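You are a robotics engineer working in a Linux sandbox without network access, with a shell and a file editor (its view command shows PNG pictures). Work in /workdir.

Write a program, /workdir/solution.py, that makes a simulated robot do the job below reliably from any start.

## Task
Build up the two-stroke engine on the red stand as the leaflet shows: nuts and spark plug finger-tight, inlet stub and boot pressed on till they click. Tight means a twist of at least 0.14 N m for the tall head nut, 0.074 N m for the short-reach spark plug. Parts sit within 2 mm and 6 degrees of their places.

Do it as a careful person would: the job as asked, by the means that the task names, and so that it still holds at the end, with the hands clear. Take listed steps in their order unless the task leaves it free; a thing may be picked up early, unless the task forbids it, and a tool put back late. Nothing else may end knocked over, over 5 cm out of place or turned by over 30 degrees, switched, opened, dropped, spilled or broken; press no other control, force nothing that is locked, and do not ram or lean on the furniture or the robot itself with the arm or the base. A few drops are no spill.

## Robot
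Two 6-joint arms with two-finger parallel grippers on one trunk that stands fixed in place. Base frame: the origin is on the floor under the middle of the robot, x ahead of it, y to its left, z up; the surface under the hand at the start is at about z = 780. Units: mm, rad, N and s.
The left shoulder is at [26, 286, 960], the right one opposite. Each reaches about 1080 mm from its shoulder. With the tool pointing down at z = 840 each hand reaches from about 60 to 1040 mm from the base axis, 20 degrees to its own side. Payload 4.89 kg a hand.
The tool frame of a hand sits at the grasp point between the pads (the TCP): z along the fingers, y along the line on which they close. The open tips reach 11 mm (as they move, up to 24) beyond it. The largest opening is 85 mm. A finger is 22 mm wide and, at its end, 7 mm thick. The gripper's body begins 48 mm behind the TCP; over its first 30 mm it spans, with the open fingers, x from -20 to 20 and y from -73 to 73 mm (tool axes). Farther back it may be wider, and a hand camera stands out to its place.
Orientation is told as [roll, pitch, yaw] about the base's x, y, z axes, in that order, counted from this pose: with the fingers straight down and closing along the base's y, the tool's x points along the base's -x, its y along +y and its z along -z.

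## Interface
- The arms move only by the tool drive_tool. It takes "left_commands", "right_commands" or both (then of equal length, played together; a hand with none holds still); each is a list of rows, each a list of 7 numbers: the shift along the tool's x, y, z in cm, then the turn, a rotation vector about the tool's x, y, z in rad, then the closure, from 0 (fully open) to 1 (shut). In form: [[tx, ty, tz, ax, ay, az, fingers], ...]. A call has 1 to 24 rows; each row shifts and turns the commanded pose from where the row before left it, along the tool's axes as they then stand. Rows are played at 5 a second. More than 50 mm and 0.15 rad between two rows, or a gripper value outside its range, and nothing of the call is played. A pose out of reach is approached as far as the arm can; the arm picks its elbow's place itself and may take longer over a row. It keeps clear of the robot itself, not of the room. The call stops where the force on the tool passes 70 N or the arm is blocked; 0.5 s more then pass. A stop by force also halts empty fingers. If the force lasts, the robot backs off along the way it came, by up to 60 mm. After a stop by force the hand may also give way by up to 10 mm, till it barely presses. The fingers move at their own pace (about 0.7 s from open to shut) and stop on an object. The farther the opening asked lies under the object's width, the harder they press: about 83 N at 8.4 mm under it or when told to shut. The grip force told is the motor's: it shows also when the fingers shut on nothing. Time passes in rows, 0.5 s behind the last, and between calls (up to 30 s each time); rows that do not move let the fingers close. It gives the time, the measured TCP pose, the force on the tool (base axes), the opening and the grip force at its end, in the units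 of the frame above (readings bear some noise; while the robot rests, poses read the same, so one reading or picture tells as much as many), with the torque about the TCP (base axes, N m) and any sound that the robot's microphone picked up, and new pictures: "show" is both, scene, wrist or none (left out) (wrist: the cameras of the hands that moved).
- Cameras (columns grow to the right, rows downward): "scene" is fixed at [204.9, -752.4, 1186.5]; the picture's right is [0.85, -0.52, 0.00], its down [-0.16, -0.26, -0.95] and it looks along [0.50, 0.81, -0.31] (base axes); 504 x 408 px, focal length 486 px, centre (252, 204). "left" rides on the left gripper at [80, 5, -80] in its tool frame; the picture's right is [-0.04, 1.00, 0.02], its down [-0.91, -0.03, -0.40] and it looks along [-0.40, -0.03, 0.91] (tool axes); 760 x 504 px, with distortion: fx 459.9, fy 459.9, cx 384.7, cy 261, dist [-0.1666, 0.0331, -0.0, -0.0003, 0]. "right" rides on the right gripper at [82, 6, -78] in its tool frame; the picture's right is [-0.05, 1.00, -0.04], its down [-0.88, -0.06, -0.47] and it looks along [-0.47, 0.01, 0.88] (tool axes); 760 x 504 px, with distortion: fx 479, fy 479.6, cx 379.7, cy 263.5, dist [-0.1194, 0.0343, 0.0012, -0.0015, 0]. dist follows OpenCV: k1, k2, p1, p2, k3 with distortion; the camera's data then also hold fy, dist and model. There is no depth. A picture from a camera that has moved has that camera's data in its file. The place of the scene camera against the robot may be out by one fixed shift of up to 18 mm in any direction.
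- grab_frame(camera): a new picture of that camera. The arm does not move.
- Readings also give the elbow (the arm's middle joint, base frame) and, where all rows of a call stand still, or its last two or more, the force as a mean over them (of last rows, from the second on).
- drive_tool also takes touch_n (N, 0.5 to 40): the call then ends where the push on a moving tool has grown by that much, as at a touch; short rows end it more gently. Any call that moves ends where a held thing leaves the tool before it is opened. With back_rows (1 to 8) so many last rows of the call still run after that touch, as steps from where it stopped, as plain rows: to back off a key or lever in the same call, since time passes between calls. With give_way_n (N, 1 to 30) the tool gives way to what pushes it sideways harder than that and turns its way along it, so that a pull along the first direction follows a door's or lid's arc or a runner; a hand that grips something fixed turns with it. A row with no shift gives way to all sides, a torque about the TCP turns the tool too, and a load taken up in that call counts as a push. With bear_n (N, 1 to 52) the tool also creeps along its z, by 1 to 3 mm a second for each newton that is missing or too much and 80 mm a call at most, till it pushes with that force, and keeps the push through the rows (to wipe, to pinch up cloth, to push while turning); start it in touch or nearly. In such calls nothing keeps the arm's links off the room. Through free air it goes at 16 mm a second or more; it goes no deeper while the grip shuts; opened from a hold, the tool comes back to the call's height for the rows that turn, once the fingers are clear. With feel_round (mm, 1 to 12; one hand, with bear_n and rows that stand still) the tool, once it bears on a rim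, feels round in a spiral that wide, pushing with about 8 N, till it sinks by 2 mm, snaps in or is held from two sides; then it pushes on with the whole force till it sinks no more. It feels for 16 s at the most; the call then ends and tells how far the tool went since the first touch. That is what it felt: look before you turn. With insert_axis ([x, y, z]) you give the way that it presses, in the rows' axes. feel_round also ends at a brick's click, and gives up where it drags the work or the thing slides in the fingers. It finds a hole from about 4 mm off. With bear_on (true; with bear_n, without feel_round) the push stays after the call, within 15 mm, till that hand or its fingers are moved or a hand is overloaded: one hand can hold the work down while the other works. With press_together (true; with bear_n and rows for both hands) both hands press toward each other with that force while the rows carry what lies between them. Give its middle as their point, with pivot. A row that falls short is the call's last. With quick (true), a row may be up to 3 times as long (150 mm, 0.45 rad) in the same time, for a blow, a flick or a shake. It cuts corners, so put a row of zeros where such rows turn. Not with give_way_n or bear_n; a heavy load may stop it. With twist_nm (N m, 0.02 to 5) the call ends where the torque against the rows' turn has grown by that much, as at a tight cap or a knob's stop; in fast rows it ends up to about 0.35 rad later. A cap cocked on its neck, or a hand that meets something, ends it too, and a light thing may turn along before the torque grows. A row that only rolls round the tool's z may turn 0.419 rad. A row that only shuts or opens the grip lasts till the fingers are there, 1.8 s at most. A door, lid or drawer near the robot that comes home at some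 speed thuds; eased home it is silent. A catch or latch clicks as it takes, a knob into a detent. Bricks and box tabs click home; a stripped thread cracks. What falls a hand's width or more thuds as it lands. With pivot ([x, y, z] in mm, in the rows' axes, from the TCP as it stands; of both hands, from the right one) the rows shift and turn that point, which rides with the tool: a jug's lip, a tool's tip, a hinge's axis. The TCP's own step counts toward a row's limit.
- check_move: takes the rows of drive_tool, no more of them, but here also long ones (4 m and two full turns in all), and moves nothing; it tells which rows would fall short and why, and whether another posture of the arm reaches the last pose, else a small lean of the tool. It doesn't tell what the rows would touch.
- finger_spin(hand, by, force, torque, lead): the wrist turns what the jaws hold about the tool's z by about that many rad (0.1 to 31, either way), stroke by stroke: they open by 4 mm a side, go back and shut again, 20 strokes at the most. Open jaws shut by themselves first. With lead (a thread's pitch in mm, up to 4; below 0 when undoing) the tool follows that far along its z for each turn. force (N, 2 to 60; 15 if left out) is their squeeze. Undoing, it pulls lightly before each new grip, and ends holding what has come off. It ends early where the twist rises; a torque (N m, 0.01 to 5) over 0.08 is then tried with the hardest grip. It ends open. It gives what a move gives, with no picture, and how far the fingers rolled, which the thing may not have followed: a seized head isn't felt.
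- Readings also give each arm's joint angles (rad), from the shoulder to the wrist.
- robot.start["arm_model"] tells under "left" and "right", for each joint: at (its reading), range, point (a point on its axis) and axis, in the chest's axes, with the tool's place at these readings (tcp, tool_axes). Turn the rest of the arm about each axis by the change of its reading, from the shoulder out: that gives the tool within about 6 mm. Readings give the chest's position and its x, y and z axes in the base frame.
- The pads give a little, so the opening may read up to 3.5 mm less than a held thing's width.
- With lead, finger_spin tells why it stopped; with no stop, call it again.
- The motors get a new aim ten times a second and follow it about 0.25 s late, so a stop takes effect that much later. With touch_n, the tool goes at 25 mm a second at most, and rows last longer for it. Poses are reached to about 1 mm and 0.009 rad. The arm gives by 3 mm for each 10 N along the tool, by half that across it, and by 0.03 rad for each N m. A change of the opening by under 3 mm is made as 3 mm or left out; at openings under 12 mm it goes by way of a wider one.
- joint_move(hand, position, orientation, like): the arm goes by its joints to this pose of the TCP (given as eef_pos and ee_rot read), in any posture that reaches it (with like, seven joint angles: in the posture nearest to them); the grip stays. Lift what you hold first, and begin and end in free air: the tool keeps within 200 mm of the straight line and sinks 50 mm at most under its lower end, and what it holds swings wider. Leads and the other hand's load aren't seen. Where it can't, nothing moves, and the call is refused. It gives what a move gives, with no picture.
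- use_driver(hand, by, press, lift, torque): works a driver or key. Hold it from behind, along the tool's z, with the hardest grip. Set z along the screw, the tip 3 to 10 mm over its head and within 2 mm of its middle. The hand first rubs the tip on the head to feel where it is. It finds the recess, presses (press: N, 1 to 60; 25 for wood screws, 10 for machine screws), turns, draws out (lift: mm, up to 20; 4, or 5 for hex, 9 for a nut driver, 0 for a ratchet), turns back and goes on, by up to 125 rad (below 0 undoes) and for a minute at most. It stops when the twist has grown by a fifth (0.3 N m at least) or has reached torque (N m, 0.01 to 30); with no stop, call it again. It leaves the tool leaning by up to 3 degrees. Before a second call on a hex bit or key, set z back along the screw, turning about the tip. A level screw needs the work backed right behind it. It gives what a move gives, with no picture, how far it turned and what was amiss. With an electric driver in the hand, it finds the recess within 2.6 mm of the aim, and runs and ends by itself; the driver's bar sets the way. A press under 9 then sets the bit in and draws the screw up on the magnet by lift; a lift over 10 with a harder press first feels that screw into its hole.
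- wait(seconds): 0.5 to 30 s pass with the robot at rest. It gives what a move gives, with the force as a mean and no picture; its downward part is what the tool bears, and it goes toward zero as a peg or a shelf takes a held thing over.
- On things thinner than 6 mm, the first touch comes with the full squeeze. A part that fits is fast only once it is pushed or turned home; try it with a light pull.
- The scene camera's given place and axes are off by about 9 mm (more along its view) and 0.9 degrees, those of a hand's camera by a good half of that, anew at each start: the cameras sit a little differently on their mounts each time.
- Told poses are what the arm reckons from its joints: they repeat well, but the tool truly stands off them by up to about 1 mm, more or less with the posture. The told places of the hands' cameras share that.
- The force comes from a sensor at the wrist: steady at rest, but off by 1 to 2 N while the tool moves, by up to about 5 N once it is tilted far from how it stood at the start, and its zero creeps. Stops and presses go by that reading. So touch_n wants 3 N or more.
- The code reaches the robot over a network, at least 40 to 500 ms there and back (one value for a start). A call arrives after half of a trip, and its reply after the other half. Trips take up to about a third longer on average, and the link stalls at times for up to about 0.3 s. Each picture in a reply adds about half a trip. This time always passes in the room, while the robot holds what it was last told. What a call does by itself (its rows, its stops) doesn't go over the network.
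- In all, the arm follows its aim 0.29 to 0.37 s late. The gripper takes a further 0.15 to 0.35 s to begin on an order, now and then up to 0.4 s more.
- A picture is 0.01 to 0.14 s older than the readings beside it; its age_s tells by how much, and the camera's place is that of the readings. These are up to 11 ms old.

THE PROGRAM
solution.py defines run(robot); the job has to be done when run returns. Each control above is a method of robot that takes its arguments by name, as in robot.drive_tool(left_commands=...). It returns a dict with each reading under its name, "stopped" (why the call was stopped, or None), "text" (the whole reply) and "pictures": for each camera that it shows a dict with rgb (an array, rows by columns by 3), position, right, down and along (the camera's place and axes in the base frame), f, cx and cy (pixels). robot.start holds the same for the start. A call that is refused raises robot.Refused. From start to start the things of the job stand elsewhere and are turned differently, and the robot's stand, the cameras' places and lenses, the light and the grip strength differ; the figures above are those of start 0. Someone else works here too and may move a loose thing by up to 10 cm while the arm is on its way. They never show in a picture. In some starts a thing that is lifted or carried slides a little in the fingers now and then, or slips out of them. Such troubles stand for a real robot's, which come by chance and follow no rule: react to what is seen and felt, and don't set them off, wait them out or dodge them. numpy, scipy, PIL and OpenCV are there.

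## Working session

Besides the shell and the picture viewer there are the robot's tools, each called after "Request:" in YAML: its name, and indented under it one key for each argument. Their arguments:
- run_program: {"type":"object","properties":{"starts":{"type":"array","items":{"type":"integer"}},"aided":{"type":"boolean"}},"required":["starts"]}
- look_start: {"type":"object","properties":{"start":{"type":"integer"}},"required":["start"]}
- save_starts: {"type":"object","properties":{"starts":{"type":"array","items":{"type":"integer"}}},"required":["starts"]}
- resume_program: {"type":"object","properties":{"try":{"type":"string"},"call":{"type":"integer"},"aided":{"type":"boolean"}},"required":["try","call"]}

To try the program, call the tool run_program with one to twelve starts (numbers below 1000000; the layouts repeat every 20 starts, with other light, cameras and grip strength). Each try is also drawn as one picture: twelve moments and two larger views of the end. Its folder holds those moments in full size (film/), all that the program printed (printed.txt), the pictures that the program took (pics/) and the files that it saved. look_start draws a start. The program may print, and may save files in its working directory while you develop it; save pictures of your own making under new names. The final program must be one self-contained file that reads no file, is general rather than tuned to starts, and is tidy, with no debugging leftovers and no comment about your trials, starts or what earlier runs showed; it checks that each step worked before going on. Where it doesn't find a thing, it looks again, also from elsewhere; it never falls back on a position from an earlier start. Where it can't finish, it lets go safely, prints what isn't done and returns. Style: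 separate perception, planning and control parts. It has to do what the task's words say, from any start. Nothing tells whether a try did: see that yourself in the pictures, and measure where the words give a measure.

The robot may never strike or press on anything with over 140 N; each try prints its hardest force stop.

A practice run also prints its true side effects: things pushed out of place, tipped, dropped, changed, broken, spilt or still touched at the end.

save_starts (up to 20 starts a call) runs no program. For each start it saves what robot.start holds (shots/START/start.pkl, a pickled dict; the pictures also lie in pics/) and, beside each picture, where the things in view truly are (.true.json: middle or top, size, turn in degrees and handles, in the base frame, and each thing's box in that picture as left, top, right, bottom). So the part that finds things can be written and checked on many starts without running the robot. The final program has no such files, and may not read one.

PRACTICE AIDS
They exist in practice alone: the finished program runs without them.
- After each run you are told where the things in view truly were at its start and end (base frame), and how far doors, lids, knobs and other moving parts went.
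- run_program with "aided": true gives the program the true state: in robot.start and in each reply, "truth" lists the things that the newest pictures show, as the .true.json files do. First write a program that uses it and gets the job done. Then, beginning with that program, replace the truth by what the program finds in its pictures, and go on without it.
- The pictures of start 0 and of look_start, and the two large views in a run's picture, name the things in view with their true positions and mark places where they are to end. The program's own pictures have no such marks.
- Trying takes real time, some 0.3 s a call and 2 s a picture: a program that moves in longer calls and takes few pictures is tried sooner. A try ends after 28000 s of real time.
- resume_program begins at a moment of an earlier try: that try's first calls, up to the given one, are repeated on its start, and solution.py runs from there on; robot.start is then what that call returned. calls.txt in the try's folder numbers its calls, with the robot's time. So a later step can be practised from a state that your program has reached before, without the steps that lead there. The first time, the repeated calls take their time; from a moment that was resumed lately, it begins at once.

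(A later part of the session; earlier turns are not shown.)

View /workdir/v/a.png

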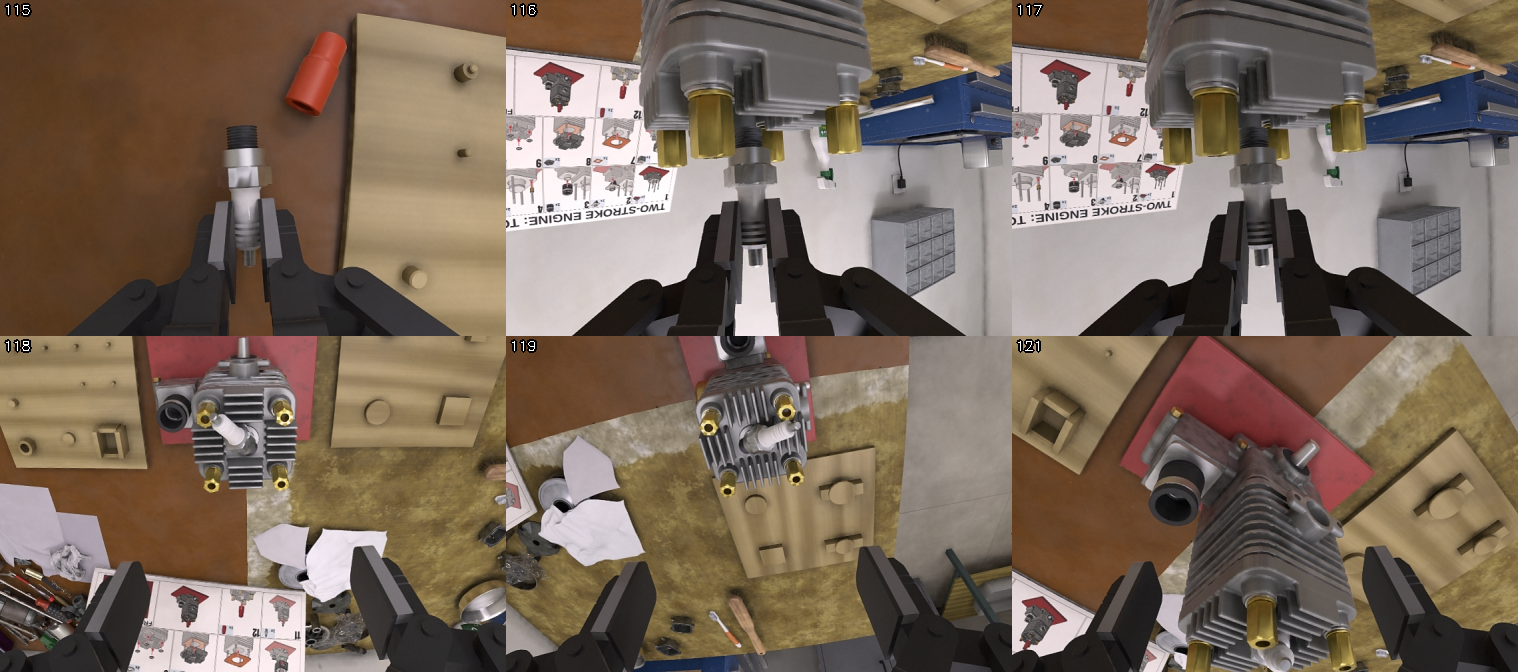

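```bash
cd /workdir; sed -n '1,175p' src/e_search.py
```

```text
# =====================================================================================
# Perception: finding things
# =====================================================================================

LOOSELY = dict(rise=4.0, tilt=0.15, reaches=(12, 9, 6, 4, 3, 2, 2))     # how to refine a thing that may not be level


def grid(centre, reach, step):
    """Level places in a rectangle round the centre."""
    xs, ys = (np.arange(-(r // step), r // step + 1) * step for r in np.broadcast_to(reach, 2))
    return centre + np.stack(np.meshgrid(xs, ys, [0.0]), -1).reshape(-1, 3)


def resting(kind, R, scale, perch=0.0):
    """The pose in which a thing, turned so, rests on level ground with its middle over the origin."""
    pose = Pose(-R @ kind.middle * scale, R, scale)
    return pose.shifted(UP * (perch * scale - pose(kind.shape.skin)[:, 2].min()))


def stances(kind, scale, tilts=(0,)):
    """All the ways in which a thing may stand or lie at these tilts."""
    poses = []
    for tilt, side in np.radians([stance for stance in zip(kind.tilts, kind.sides) if stance[0] in tilts]):
        sector = 2 * np.pi if 0 < tilt < np.pi else 2 * np.pi / kind.folds if kind.folds else 0.0
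        count = max(1, round(sector * (kind.height / 2 if 0 < tilt < np.pi else kind.radius) / (1.5 * kind.step)))
        for perch, k in product(kind.perches, range(count)):
            poses.append(resting(kind, turn_z(sector * k / count) @ turn_y(tilt) @ turn_z(-side), scale, perch))
    return poses


def in_sight(places, view, covers):
    """At which of the places the view would show a small thing."""
    inside = view.sees(view.project(places))
    inside[inside] = ~covered(places[inside] + UP * 6, view.pose.p, covers)
    return inside


def busiest(kind, places, views, share, covers=()):
    """That share of the places at which the pictures show the most edges."""
    total, seen = np.zeros(len(places)), np.full(len(places), 0.3)
    for view in views:
        pixels, inside = view.project(places + kind.middle), in_sight(places, view, covers)
        size = int(max(2 * kind.radius, kind.height) * view.focal[0] / norm(places.mean(0) - view.pose.p)) + 3
        total += np.sqrt(np.abs(sample(cv2.blur(norm(view.edges) ** 2, (size, size)), pixels))) * inside
        seen += inside
    return places[np.argsort(-total / seen)[:max(5000, int(share * len(places)))]]


def sweep(shape, poses, places, views, step, count, covers=()):
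    """Tries every pose at every place, and returns the best few, no two of them close together."""
    scores = np.zeros((len(places), len(poses)))
    seen = np.full(len(places), 0.7)
    tiles = np.unique((places[:, :2] - places[:, :2].min(0)) // 130, axis=0, return_inverse=True)[1].ravel()
    for view in views:
        grain = view.grain(round(max(1.0, 0.6 * step * view.focal[0] / norm(places.mean(0) - view.pose.p)), 1))
        inside = in_sight(places, view, covers)
        seen += inside
        for tile in np.unique(tiles[inside]):
            members = np.flatnonzero(inside & (tiles == tile))
            middle = places[members].mean(0)
            for k, pose in enumerate(poses):
                points, tangents = shape.outline_from(pose.inverse()(view.pose.p - middle), shape.detail)
                points, ahead = pose(points), pose(points + tangents)
                angles = 2 * heading((view.project(middle + ahead) - view.project(middle + points)).T)
                found = sample(grain, view.project(places[members, None] + points))
                scores[members, k] -= (found[..., 0] @ np.cos(angles) + found[..., 1] @ np.sin(angles)) / len(points)
    best, rating = scores.argmax(1), scores.max(1) / seen
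    found = []
    while len(found) < count and rating.max() > 0:
        k = rating.argmax()
        found.append(poses[best[k]].shifted(places[k]))
        rating[norm(places - places[k]) < 2.5 * step] = 0
    return found


def rated(kind, pose, views, covers=()):
    return Thing(kind, pose, support(kind.shape, pose, views, covers) * likeness(kind, pose, views, covers))


def best_of(things):
    return max(things, key=lambda thing: thing.score)


def rolled(kind, pose):
    """The pose, and for a hexagon also the one that has corners where the first has flats."""
    return [pose @ Pose(np.zeros(3), turn_z(np.radians(twist))) for twist in (0, *kind.twists * (not kind.folds))]


def rolled_like(kind, pose, other):
    """The pose, rolled about its axis as nearly like the other one as the thing's symmetry allows."""
    if not kind.folds:
        return replace(pose, R=turn_between(other.axis, pose.axis) @ other.R)
    turns = [pose.R @ turn_z(2 * np.pi * k / kind.folds) for k in range(kind.folds)]
    return replace(pose, R=max(turns, key=lambda R: np.sum(R * other.R)))


def refine(kind, guess, views, covers=(), rise=2.0, tilt=0.05, reaches=(8, 5, 3, 2, 2)):
    """The thing that the pictures show near the guessed pose."""
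    doubt = leeway((4, 4, rise), (tilt, tilt, 0.2))
    return rated(kind, fit(kind.shape, guess, views, doubt, covers, reaches), views, covers)


def right_way_round(thing, views, covers=(), **how):
    """Chooses among the poses in which the thing would look nearly the same."""
    kind = thing.kind
    lying, pivot = bool(abs(thing.pose.axis[2]) < 0.7), UP * (kind.waist or kind.height / 2)
    for across, angles in ((True, (-20, 20) * lying), (True, (180,) * bool(kind.waist)), (False, kind.twists)):
        pose = thing.pose
        hinge = pose.axis if not across else unit(np.cross(UP, pose.axis)) if lying else pose.R[:, 1]
        guesses = [nudged(pose, np.r_[0, 0, 0, hinge * angle, 0], pivot) for angle in np.radians(angles)]
        thing = best_of([thing] + [refine(kind, guess, views, covers, **how) for guess in guesses])
    return thing


def top_up(thing):
    """The thing; if its two ends are alike, the upper one counts as its top."""
    if thing.kind in REVERSIBLE and thing.pose.tilt > 1.7:
        return replace(thing, pose=thing.pose @ Pose(UP * thing.kind.height, turn_y(np.pi)))
    return thing


def grounded(thing, ground_z, views, covers):
    """The thing at rest on level ground, unless the pictures clearly show it otherwise."""
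    kind, pose = thing.kind, thing.pose
    tilt = min(np.radians(kind.tilts), key=lambda tilt: abs(tilt - pose.tilt))
    R = turn(unit(np.cross(UP, pose.axis)) * (tilt - pose.tilt)) @ pose.R
    rest = resting(kind, R, pose.scale).shifted(at_height(thing.middle, ground_z))
    level = refine(kind, rest, views, covers, rise=0.02, tilt=0.001)
    if kind.height > 20 or abs(rest(kind.middle)[2] - thing.middle[2]) > 3:
        level = refine(kind, Pose(thing.middle - R @ kind.middle * pose.scale, R, pose.scale), views, covers, tilt=0.0)
    return level if level.score > 0.88 * thing.score else thing


def polished(thing, views, covers):
    """The thing after a finer search round about, which sets a fit right that has latched onto the wrong edges."""
    kind = thing.kind
    poses = [Pose(UP * z, turn_z(yaw)) @ thing.pose.shifted(-thing.middle)
             for z in (-6, -3, 0, 3, 6) for yaw in (-0.12, -0.06, 0, 0.06, 0.12)]
    guesses = sweep(kind.shape, poses, grid(thing.middle, 9, 1.5), views, 2, 3)
    return best_of([thing] + [refine(kind, guess, views, covers, reaches=(3, 2, 2, 2)) for guess in guesses])


def tipped(thing, views, covers):
    """The thing after a search among the poses in which it would lean on something; it is scored down for that freedom."""
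    kind = thing.kind
    leans = [turn(turn_z(k * np.pi / 4)[:, 0] * tilt) for k in range(8) for tilt in (0.2, 0.4, 0.65, 0.95)]
    poses = [Pose(UP * z, lean @ turn_z(yaw)) @ thing.pose.shifted(-thing.middle)
             for lean in leans for yaw in (-0.5, -0.25, 0, 0.25, 0.5) for z in (-6, 2, 10)]
    guesses = sweep(kind.shape, poses, grid(thing.middle, 3 * kind.step, kind.step), views, kind.step, 2)
    leaning = best_of([thing] + [refine(kind, guess, views, covers, **LOOSELY) for guess in guesses])
    leaning = right_way_round(polished(leaning, views, covers), views, covers)
    return replace(leaning, score=0.85 * leaning.score)


def candidates(kind, poses, places, views, count, covers):
    """The likeliest things of a kind that rest in any of these poses at any of these places."""
    places, many = busiest(kind, places, views, 0.3, covers), 6 * count + round(500 / kind.radius)
    guesses = sweep(kind.shape, poses, places, views, kind.step, many, covers)
    things = sorted((refine(kind, guess, views, covers) for guess in guesses), key=lambda thing: -thing.score)
    things = [right_way_round(thing, views, covers) for thing in things[:count + 1 + round(16 / kind.radius + 0.5)]]
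    return [right_way_round(polished(thing, views, covers), views, covers) for thing in things]


def overlap(one, other):
    """Whether the two things would have to share some space."""
    def within(a, b):
        core = a.pose(a.kind.middle + 0.7 * (a.kind.shape.skin - a.kind.middle))
        return np.mean(b.kind.shape.distance(b.pose.inverse()(core)) < -1) > 0.35
    return within(one, other) or within(other, one) or (one.kind is other.kind and norm(one.middle - other.middle) < 8)


def shown(thing, views, covers):
    """The share of the thing's edges that other bodies leave in sight."""
    return len(edge_scores(thing.kind.shape, thing.pose, views, covers)) / len(edge_scores(thing.kind.shape, thing.pose, views))
```

```bash
cd /workdir && md5sum solution.py dev/solution_060.py && wc -l src/*.py && cat mk.sh
```

```text
8d6f7a3414227af5d1f596be4f72121b  solution.py
8d6f7a3414227af5d1f596be4f72121b  dev/solution_060.py
   109 src/a_geometry.py
   155 src/b_camera.py
   321 src/c_shapes.py
   108 src/d_fit.py
   249 src/e_search.py
   197 src/e_world.py
    69 src/f_plan.py
    83 src/f_room.py
   374 src/f_steps.py
   147 src/g_arm.py
   233 src/h_looks.py
   380 src/i_hands.py
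    83 src/j_job.py
  2508 total
#!/bin/bash
# mk.sh            -> the final program;  mk.sh dev/x.py ... -> library + helpers + experiment
cd /workdir
if [ $# = 0 ]; then cat src/*.py > solution.py; else cat src/*.py dev/dbg.py "$@" > solution.py; fi
python3 -m py_compile solution.py
```

Request:
save_starts:
  starts: [0]

```text
shots/0: start.pkl, pics/000_scene.true.json, pics/000_right.true.json, pics/000_left.true.json
```

```bash
cd /workdir && cat src/h_looks.py src/e_search.py
```

```text
# =====================================================================================
# Control: getting about and looking
# =====================================================================================

ROUND_ENGINE = [(-1.3, 0.2), (0, 0.65), (0, -0.4), (1.3, 0.2), (0.6, 0.5), (0, 0.15), (-0.6, 0.5), (-0.9, 0.8), (0.9, 0.8)]
FROM_ABOVE = [(1.4, -0.1), (0, 0.2), (0, -0.9), (-1.4, -0.1), (-0.7, 0.1), (0.7, 0.1), (0, -0.3), (0, 0.5)]
CLOSE_PAIR = [(-0.7, 0.15), (0.7, 0.15), (0.6, 0.5), (-0.6, 0.5), (0, 0.6)]
ALL_ROUND = [(0, -0.45), (1.4, 0), (-1.4, 0), (0, 0.15), (0, -0.95), (2.6, 0), (-2.6, 0), (0.7, 0.5), (-0.7, 0.5)]
ROUND_BARREL = [(0, -0.55), (0, -0.95), (1.6, 0.0), (0, 0.2), (-1.6, 0.0), (-0.8, 0.1), (0.8, 0.1), (2.4, 0.0)]
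SMALL_PARTS = (REED, STUB, DOWEL, WASHER, NUT, PLUG, BOOT)
LARGE_PARTS = (BASE_GASKET, BARREL, HEAD_GASKET, HEAD)
TABLE_Z = 780.0                 # roughly; only for aiming the first pictures
RACK_SIDE = (-30, 260, 0)       # likewise: the large parts lie to the left of the engine, the small ones to its right


class Unfinished(Exception):
    """The job cannot go on."""


class Scout:
    """Moves one hand at a time over the bench, and keeps what is known of the bench up to date."""

    def __init__(self, robot):
        self.arms = {side: Arm(robot, side) for side in ("left", "right")}
        self.arm, self.bench = self.arms["left"], None

    def use(self, side):
        """Goes on with this hand, with the other one out of its way."""
        if self.arm.side != side:
            self.park()
            self.arm = self.arms[side]

    def by_preference(self):
        """Both arms, the one in use first."""
        return sorted(self.arms.values(), key=lambda arm: arm is not self.arm)

    def park(self):
        self.go(self.arm.linkage.parked)

    def go(self, goal, carried=np.zeros((0, 3))):
        """Moves the hand over all that is in the way. `carried` are points on its load, in the tool's frame."""
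        arm = self.arm
        for _ in range(3):
            way = route(arm.linkage, self.relief(), arm.pose, goal, arm.asked_width, carried)
            stopped = arm.swing(way, 32 if len(carried) else 45)
            if stopped and (len(carried) and arm.emptied or "left the tool" not in stopped):
                raise Setback(stopped)
            if norm(goal.p - arm.pose.p) < 8:
                return
        raise Setback("the hand does not get to its place")

    def relief(self):
        """The heights of all that is known to stand about; before anything is known, a safe level."""
        return self.bench.relief(self.bench.engine.p, 2.0) if self.bench else Relief(TABLE_Z + 240, [], np.zeros(3), 2.0, cells=2)

    def touch_down(self, pose):
        """Sets the shut fingertips down in this pose."""
        self.arm.asked_width = 0.0
        self.go(pose.shifted(UP * 25))
        self.arm.settle(pose.shifted(UP * 15))
        self.arm.move(pose.shifted(-UP * 8), 4.0, touch_n=5)

    def touch_tray(self, tips):
        """Sets the shut fingertips down near the tray's middle. Returns by how much it lies higher than it looked."""
        middle = self.bench.boards[TRAY].pose.p
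        tool = foothold(self.bench, self.arm.linkage, tips, lambda spots: norm(spots - middle))
        if not tool:
            raise Setback("there is no room for the fingers on the tray")
        self.touch_down(tool)
        return self.arm.pose.p[2] - tool.p[2]

    def look(self, target, distance, angles, count, covers=()):
        """Pictures of the target from the first so many of these angles that the hand can get to."""
        arm, relief, views = self.arm, self.relief(), []
        arm.asked_width = OPEN
        for pose in viewpoints(arm.linkage, relief, arm.camera, target, distance, angles, covers):
            with suppress(Setback):
                self.go(pose)
                views.append(arm.picture())
            if len(views) == count:
                break
        return views

    def look_over(self, centre, reach=220):
        """Pictures from four sides of the bench round a centre."""
        return self.look(at_height(centre, self.bench.engine.p[2]), reach * self.arm.focal / 305, FROM_ABOVE, 4)

    def survey(self):
        """Calibrates both hands' cameras and finds the engine, the boards and the parts."""
        self.survey_tray(self.survey_right())
        with suppress(Setback):
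            self.feel_height()
        self.survey_left()

    def survey_right(self):
        """Finds the engine and the tray. Returns the pictures of the tray."""
        self.use("right")
        rough, far_view = self.seek_engine()
        engine_views = self.look(rough(UP * 90), 310, ROUND_ENGINE, 5)
        calibrate([far_view] + engine_views)
        self.bench = bench = Bench(find_engine(rough, engine_views).pose)
        tray, tray_views = self.seek_tray()
        tray_views += self.look_over(tray.pose.p)
        calibrate([far_view] + engine_views + tray_views)
        engine = find_engine(bench.engine, engine_views)
        if engine.sureness < 0.9:
            raise Unfinished("the engine is not seen clearly")
        bench.engine, bench.boards[TRAY] = engine.pose, tray
        return tray_views

    def survey_tray(self, views=None):
        """Finds the tray and the small parts that are still wanted, afresh."""
        bench, centre = self.bench, self.bench.boards[TRAY].pose.p
        views = views or self.look_over(centre)
        bench.boards[TRAY] = bench.find_tray(centre, 72, views)
        bench.loose = [thing for thing in bench.loose if thing.kind not in SMALL_PARTS]
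        wanted = Counter(step.kind for step in STEPS if step.kind in SMALL_PARTS and step not in bench.fitted)
        self.note([thing for thing in bench.search(wanted, centre, 210, views) if thing.sureness > 0.87])

    def feel_height(self):
        """Sets all heights right by touch; pictures leave a millimetre or two of doubt how far back the camera sits."""
        arm, error = self.arm, self.touch_tray(FLAT_TIPS)
        arm.rise(25, 8.0)
        if abs(error) < 3.5:
            arm.mount.error = arm.mount.error.shifted(-UP * error @ arm.camera.R)
            self.bench.shift(UP * error)

    def survey_left(self):
        """Brings the left hand's heights into line with the right one's, and finds the large parts."""
        self.use("left")
        bench, deck = self.bench, UP * 90
        centre = bench.engine.p + RACK_SIDE
        views = self.look(centre, 0.95 * self.arm.focal, [(0, -0.3), (0, 0), (0, 0.3)], 1) + self.look_over(centre)
        engine_views = self.look(bench.engine(deck), 310, ROUND_ENGINE, 4)
        calibrate(views + engine_views)
        engine = engine_views and find_engine(bench.engine, engine_views)
        if engine and engine.sureness > 0.9:
            self.arm.mount.rise = np.clip((bench.engine(deck) - engine.pose(deck))[2], -4, 4)
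        found = bench.search(Counter(LARGE_PARTS), centre, (260, 190), views, upright=True)
        self.note([thing for thing in found if thing.sureness > 1])

    def note(self, things):
        """Adds newly found things to what is known of the bench."""
        self.bench.loose += things
        if RACK not in self.bench.boards and all(map(self.bench.of_kind, GASKETS)):
            self.bench.place_rack()
        for thing in things:
            if thing.kind is BARREL:
                self.seek_exhaust(thing)

    def seek_exhaust(self, barrel):
        """Looks at the barrel from more and more sides, till it is plain which way round it stands."""
        views = []
        for angles in ROUND_BARREL:
            views += self.look(barrel.middle, 270, [angles], 1)
            barrel.pose, lead = exhaust_side(barrel, views)
            if lead > 40:
                return
        if lead < 0:
            self.bench.doubt(barrel)    # it is upside down, or no barrel at all

    def seek_engine(self):
        for x, y in ((600, 0), (450, 0), (750, 0), (600, -200), (600, 200)):
            for view in self.look(np.array([x, y, TABLE_Z]), 540, [(-0.5, 0.1), (0, 0.35)], 1):
                engine = spot_engine(view, TABLE_Z)
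                if engine.sureness > 0.95:
                    return engine.pose, view
        raise Unfinished("the engine is not found")

    def seek_tray(self):
        for shift in ((-40, -260, 0), (-160, -260, 0), (80, -260, 0), (-40, -420, 0)):
            centre = self.bench.engine.p + shift
            views = self.look(centre, 0.95 * self.arm.focal, [(0, -0.3), (0, 0), (0, 0.3)], 1)
            tray = views and self.bench.find_tray(centre, 150, views)
            if tray and tray.sureness > 1:
                return tray, views
        raise Unfinished("the tray is not found")

    def haunts(self, kind):
        """Where to look for a thing of this kind, as centres and reaches: its board first, then farther afield."""
        tray, engine = self.bench.boards[TRAY].pose.p, self.bench.engine.p
        home = tray if kind in SMALL_PARTS else engine + RACK_SIDE
        corners = np.array([(-1, -1, 0), (1, -1, 0), (1, 1, 0), (-1, 1, 0)])
        return ([(home, 220), (engine, 220)] + [(home + 65 * corner, 150) for corner in corners]
                + [(middle + 150 * corner, 220) for middle in (home, engine) for corner in corners])

    def seek(self, kind, haunts):
        """Looks for one more thing of a kind in each of these places in turn. Returns whether it is found."""
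        bench, best = self.bench, Thing(kind, self.bench.engine)
        for tried, (centre, reach) in enumerate(haunts):
            views = self.look_over(centre, reach)
            for thing in views and bench.search({kind: 2}, centre, reach, views, doubted=bench.doubted):
                if thing.sureness > 0.72:
                    best = best_of([best, self.examine(thing)])
                    if best.sureness > 1:
                        break
                    bench.doubted.append(thing)
            if best.sureness > np.interp(tried, [0, 11, 13], [1, 0.87, 0.7]):   # less will do as the places run out
                self.note([best])
                return True
        return False

    def examine(self, thing):
        """What a close look from several sides shows at the thing's place."""
        bench, views, target = self.bench, [], thing.middle + UP * 4
        covers = [(body, place) for body, place in bench.bodies([]) if body.distance(place.inverse()(target)) > 0]
        for distance in np.array([1, 1.55, 2.4]) * (160 + 2 * thing.kind.radius):
            if len(views) < 3:
                views += self.look(target, distance, ALL_ROUND, 3 - len(views), covers)
        bench.loose = [other for other in bench.loose if other is not thing]
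        seen = views and bench.search({thing.kind: 1}, thing.middle, 24, views, [thing.pose])
        return best_of([replace(thing, score=0.0), *seen])

    def confirm(self, thing):
        """Sets right what is known of a loose thing. Returns whether it is still there."""
        seen = self.examine(thing)
        if seen.sureness > (0.85 if thing.sureness > 0.85 else 0.65):
            thing.pose = seen.pose
            self.note([thing])
        return thing in self.bench.loose

    def inspect(self, step, expected):
        """Looks at the step's seat. Returns the part's pose relative to the seat, or None if it isn't there."""
        bench = self.bench
        target = bench.seat(step)(UP * step.kind.height)
        views = self.look(target, 200, CLOSE_PAIR, 2)
        if not views:
            raise Unfinished(f"the seat of the {step.kind.name} cannot be seen")
        bench.follow_engine(views, target, [(step.kind.shape, bench.seat(step))])
        seen = bench.on_seat(step, views)
        return bench.seat(step).inverse() @ seen.pose if seen.sureness > (0.65 if expected else 1.02) else None


# =====================================================================================
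# Perception: finding things
# =====================================================================================

LOOSELY = dict(rise=4.0, tilt=0.15, reaches=(12, 9, 6, 4, 3, 2, 2))     # how to refine a thing that may not be level


def grid(centre, reach, step):
    """Level places in a rectangle round the centre."""
    xs, ys = (np.arange(-(r // step), r // step + 1) * step for r in np.broadcast_to(reach, 2))
    return centre + np.stack(np.meshgrid(xs, ys, [0.0]), -1).reshape(-1, 3)


def resting(kind, R, scale, perch=0.0):
    """The pose in which a thing, turned so, rests on level ground with its middle over the origin."""
    pose = Pose(-R @ kind.middle * scale, R, scale)
    return pose.shifted(UP * (perch * scale - pose(kind.shape.skin)[:, 2].min()))


def stances(kind, scale, tilts=(0,)):
    """All the ways in which a thing may stand or lie at these tilts."""
    poses = []
    for tilt, side in np.radians([stance for stance in zip(kind.tilts, kind.sides) if stance[0] in tilts]):
        sector = 2 * np.pi if 0 < tilt < np.pi else 2 * np.pi / kind.folds if kind.folds else 0.0
        count = max(1, round(sector * (kind.height / 2 if 0 < tilt < np.pi else kind.radius) / (1.5 * kind.step)))
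        for perch, k in product(kind.perches, range(count)):
            poses.append(resting(kind, turn_z(sector * k / count) @ turn_y(tilt) @ turn_z(-side), scale, perch))
    return poses


def in_sight(places, view, covers):
    """At which of the places the view would show a small thing."""
    inside = view.sees(view.project(places))
    inside[inside] = ~covered(places[inside] + UP * 6, view.pose.p, covers)
    return inside


def busiest(kind, places, views, share, covers=()):
    """That share of the places at which the pictures show the most edges."""
    total, seen = np.zeros(len(places)), np.full(len(places), 0.3)
    for view in views:
        pixels, inside = view.project(places + kind.middle), in_sight(places, view, covers)
        size = int(max(2 * kind.radius, kind.height) * view.focal[0] / norm(places.mean(0) - view.pose.p)) + 3
        total += np.sqrt(np.abs(sample(cv2.blur(norm(view.edges) ** 2, (size, size)), pixels))) * inside
        seen += inside
    return places[np.argsort(-total / seen)[:max(5000, int(share * len(places)))]]


def sweep(shape, poses, places, views, step, count, covers=()):
    """Tries every pose at every place, and returns the best few, no two of them close together."""
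    scores = np.zeros((len(places), len(poses)))
    seen = np.full(len(places), 0.7)
    tiles = np.unique((places[:, :2] - places[:, :2].min(0)) // 130, axis=0, return_inverse=True)[1].ravel()
    for view in views:
        grain = view.grain(round(max(1.0, 0.6 * step * view.focal[0] / norm(places.mean(0) - view.pose.p)), 1))
        inside = in_sight(places, view, covers)
        seen += inside
        for tile in np.unique(tiles[inside]):
            members = np.flatnonzero(inside & (tiles == tile))
            middle = places[members].mean(0)
            for k, pose in enumerate(poses):
                points, tangents = shape.outline_from(pose.inverse()(view.pose.p - middle), shape.detail)
                points, ahead = pose(points), pose(points + tangents)
                angles = 2 * heading((view.project(middle + ahead) - view.project(middle + points)).T)
                found = sample(grain, view.project(places[members, None] + points))
                scores[members, k] -= (found[..., 0] @ np.cos(angles) + found[..., 1] @ np.sin(angles)) / len(points)
    best, rating = scores.argmax(1), scores.max(1) / seen
    found = []
    while len(found) < count and rating.max() > 0:
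        k = rating.argmax()
        found.append(poses[best[k]].shifted(places[k]))
        rating[norm(places - places[k]) < 2.5 * step] = 0
    return found


def rated(kind, pose, views, covers=()):
    return Thing(kind, pose, support(kind.shape, pose, views, covers) * likeness(kind, pose, views, covers))


def best_of(things):
    return max(things, key=lambda thing: thing.score)


def rolled(kind, pose):
    """The pose, and for a hexagon also the one that has corners where the first has flats."""
    return [pose @ Pose(np.zeros(3), turn_z(np.radians(twist))) for twist in (0, *kind.twists * (not kind.folds))]


def rolled_like(kind, pose, other):
    """The pose, rolled about its axis as nearly like the other one as the thing's symmetry allows."""
    if not kind.folds:
        return replace(pose, R=turn_between(other.axis, pose.axis) @ other.R)
    turns = [pose.R @ turn_z(2 * np.pi * k / kind.folds) for k in range(kind.folds)]
    return replace(pose, R=max(turns, key=lambda R: np.sum(R * other.R)))


def refine(kind, guess, views, covers=(), rise=2.0, tilt=0.05, reaches=(8, 5, 3, 2, 2)):
    """The thing that the pictures show near the guessed pose."""
    doubt = leeway((4, 4, rise), (tilt, tilt, 0.2))
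    return rated(kind, fit(kind.shape, guess, views, doubt, covers, reaches), views, covers)


def right_way_round(thing, views, covers=(), **how):
    """Chooses among the poses in which the thing would look nearly the same."""
    kind = thing.kind
    lying, pivot = bool(abs(thing.pose.axis[2]) < 0.7), UP * (kind.waist or kind.height / 2)
    for across, angles in ((True, (-20, 20) * lying), (True, (180,) * bool(kind.waist)), (False, kind.twists)):
        pose = thing.pose
        hinge = pose.axis if not across else unit(np.cross(UP, pose.axis)) if lying else pose.R[:, 1]
        guesses = [nudged(pose, np.r_[0, 0, 0, hinge * angle, 0], pivot) for angle in np.radians(angles)]
        thing = best_of([thing] + [refine(kind, guess, views, covers, **how) for guess in guesses])
    return thing


def top_up(thing):
    """The thing; if its two ends are alike, the upper one counts as its top."""
    if thing.kind in REVERSIBLE and thing.pose.tilt > 1.7:
        return replace(thing, pose=thing.pose @ Pose(UP * thing.kind.height, turn_y(np.pi)))
    return thing


def grounded(thing, ground_z, views, covers):
    """The thing at rest on level ground, unless the pictures clearly show it otherwise."""
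    kind, pose = thing.kind, thing.pose
    tilt = min(np.radians(kind.tilts), key=lambda tilt: abs(tilt - pose.tilt))
    R = turn(unit(np.cross(UP, pose.axis)) * (tilt - pose.tilt)) @ pose.R
    rest = resting(kind, R, pose.scale).shifted(at_height(thing.middle, ground_z))
    level = refine(kind, rest, views, covers, rise=0.02, tilt=0.001)
    if kind.height > 20 or abs(rest(kind.middle)[2] - thing.middle[2]) > 3:
        level = refine(kind, Pose(thing.middle - R @ kind.middle * pose.scale, R, pose.scale), views, covers, tilt=0.0)
    return level if level.score > 0.88 * thing.score else thing


def polished(thing, views, covers):
    """The thing after a finer search round about, which sets a fit right that has latched onto the wrong edges."""
    kind = thing.kind
    poses = [Pose(UP * z, turn_z(yaw)) @ thing.pose.shifted(-thing.middle)
             for z in (-6, -3, 0, 3, 6) for yaw in (-0.12, -0.06, 0, 0.06, 0.12)]
    guesses = sweep(kind.shape, poses, grid(thing.middle, 9, 1.5), views, 2, 3)
    return best_of([thing] + [refine(kind, guess, views, covers, reaches=(3, 2, 2, 2)) for guess in guesses])


def tipped(thing, views, covers):
    """The thing after a search among the poses in which it would lean on something; it is scored down for that freedom."""
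    kind = thing.kind
    leans = [turn(turn_z(k * np.pi / 4)[:, 0] * tilt) for k in range(8) for tilt in (0.2, 0.4, 0.65, 0.95)]
    poses = [Pose(UP * z, lean @ turn_z(yaw)) @ thing.pose.shifted(-thing.middle)
             for lean in leans for yaw in (-0.5, -0.25, 0, 0.25, 0.5) for z in (-6, 2, 10)]
    guesses = sweep(kind.shape, poses, grid(thing.middle, 3 * kind.step, kind.step), views, kind.step, 2)
    leaning = best_of([thing] + [refine(kind, guess, views, covers, **LOOSELY) for guess in guesses])
    leaning = right_way_round(polished(leaning, views, covers), views, covers)
    return replace(leaning, score=0.85 * leaning.score)


def candidates(kind, poses, places, views, count, covers):
    """The likeliest things of a kind that rest in any of these poses at any of these places."""
    places, many = busiest(kind, places, views, 0.3, covers), 6 * count + round(500 / kind.radius)
    guesses = sweep(kind.shape, poses, places, views, kind.step, many, covers)
    things = sorted((refine(kind, guess, views, covers) for guess in guesses), key=lambda thing: -thing.score)
    things = [right_way_round(thing, views, covers) for thing in things[:count + 1 + round(16 / kind.radius + 0.5)]]
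    return [right_way_round(polished(thing, views, covers), views, covers) for thing in things]


def overlap(one, other):
    """Whether the two things would have to share some space."""
    def within(a, b):
        core = a.pose(a.kind.middle + 0.7 * (a.kind.shape.skin - a.kind.middle))
        return np.mean(b.kind.shape.distance(b.pose.inverse()(core)) < -1) > 0.35
    return within(one, other) or within(other, one) or (one.kind is other.kind and norm(one.middle - other.middle) < 8)


def shown(thing, views, covers):
    """The share of the thing's edges that other bodies leave in sight."""
    return len(edge_scores(thing.kind.shape, thing.pose, views, covers)) / len(edge_scores(thing.kind.shape, thing.pose, views))


def credited(thing, ground, views, covers, doubted):
    """The thing, scored lower where it would be hardly seen, sunk or afloat, or where a close look has found nothing."""
    kind, skin = thing.kind, thing.skin
    under = ground.heights(skin, -8)
    sunk = np.mean(under - skin[:, 2] > 3) > 0.2 or np.max(np.minimum(under, ground.table_z + 12) - skin[:, 2]) > 3
    afloat = ground.rise(skin, 4) < -4 - max(kind.perches)
    depth = -min(body.distance(place.inverse()(thing.middle)) for body, place in covers)
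    buried = kind.radius < 20 and depth > max(0.5, 3 - kind.height / 2)
    sights = [unit(view.pose.p - thing.middle) for view in views if in_sight(thing.middle[None], view, covers)[0]]
    edge_on = kind.height < 2 and all(abs(sight @ thing.pose.axis) < 0.3 for sight in sights)
    doubts = (sunk or buried) + afloat + edge_on + sum(overlap(thing, other) for other in doubted)
    return replace(thing, score=thing.score * min(1.0, 0.4 + shown(thing, views, covers)) * 0.7 ** doubts)


def pick_out(wanted, seen, known):
    """The surest of the things seen, up to so many of each kind, leaving out those known already."""
    found = []
    for thing in sorted(seen, key=lambda thing: -thing.sureness):
        room = sum(other.kind is thing.kind for other in found) < wanted[thing.kind]
        if room and not any(overlap(thing, other) for other in [*found, *known]):
            found.append(thing)
    return found


def look_again(thing, view, covers):
    """The thing as one close picture shows it, if it has stayed within a finger's breadth of where it was."""
    def best_near(pose):
        variants = rolled(kind, pose)
        centred = [variant.shifted(-thing.middle) for variant in variants]
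        guesses = variants + sweep(kind.shape, centred, grid(thing.middle, 12, 1), [view], 1, 4)
        poses = [fit(kind.shape, guess, [view], doubt, covers, (10, 7, 5, 3, 2, 2)) for guess in guesses]
        return best_of(rated(kind, pose, [view], covers) for pose in poses)

    kind = thing.kind
    rocking = 0.03 * (len(rolled(kind, thing.pose)) > 1)
    doubt = leeway((3, 3, 0.0), (rocking, rocking, 0.2 * bool(kind.folds or rocking or thing.pose.tilt > 0.3)))
    seen = best_near(thing.pose)
    if kind.waist and abs(thing.pose.axis[2]) < 0.15:
        swapped = best_near(nudged(thing.pose, np.r_[0, 0, 0, UP * np.pi, 0], UP * kind.waist))
        return swapped if swapped.score > 1.07 * seen.score else seen
    return seen


def exhaust_side(barrel, views):
    """The barrel's pose among the four that differ only in where the exhaust is, and how clearly it wins."""
    exhaust = BARREL.shape.near(np.array([0, -75, 37]), 33)
    poses = [barrel.pose @ Pose(np.zeros(3), turn_z(k * np.pi / 2)) for k in range(4)]
    evidence = np.array([np.sum(edge_scores(exhaust, pose, views) - 0.3) for pose in poses])
    second, first = np.sort(evidence)[-2:]
    return poses[evidence.argmax()], min(2 * first, first - second)


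def in_fingers(kind, held, tool, upright, view, covers):
    """The thing in the fingers, in the tool's frame. `upright` are the room's axes in that frame as it was gripped.

    One picture tells little of its distance, so it counts as turned or slid only where that fits much better."""
    def best_fit(shift, spin, slides=((0, 0, 0),)):
        doubt = block_diag(shift, guess.R * (spin, spin, 0.04 if kind.folds else 0.3), 0)
        guesses = [pose.shifted(slide) for pose in rolled(kind, guess) for slide in slides]
        poses = [fit(kind.shape, pose, [view], doubt, covers, (10, 7, 5, 3, 2, 2)) for pose in guesses]
        return best_of(rated(kind, pose, [view], covers) for pose in poses)

    guess = tool @ held
    snug, sway = tool.R @ upright * (0.6, 0.6, 0.01), 1 / kind.radius
    options = [best_fit(snug, 0.001), best_fit(snug, sway)]
    strayed = [0.25 * max(0.0, norm(thing.middle - guess(kind.middle)) - 1) for thing in options]
    for way in (tool.axis, -UP):
        options.append(best_fit(kind.radius / 30 * np.eye(3) + 3 * np.outer(way, way), sway, np.outer((0, -6, 6, 12), way)))
    handicaps = np.array([strayed[0], strayed[1] + 0.2, 0.45, 0.45]) * (0.3 if kind.folds else 1)
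    best = options[np.argmax([thing.score for thing in options] / (1 + handicaps))]
    return replace(best, pose=rolled_like(kind, tool.inverse() @ best.pose, held))
```

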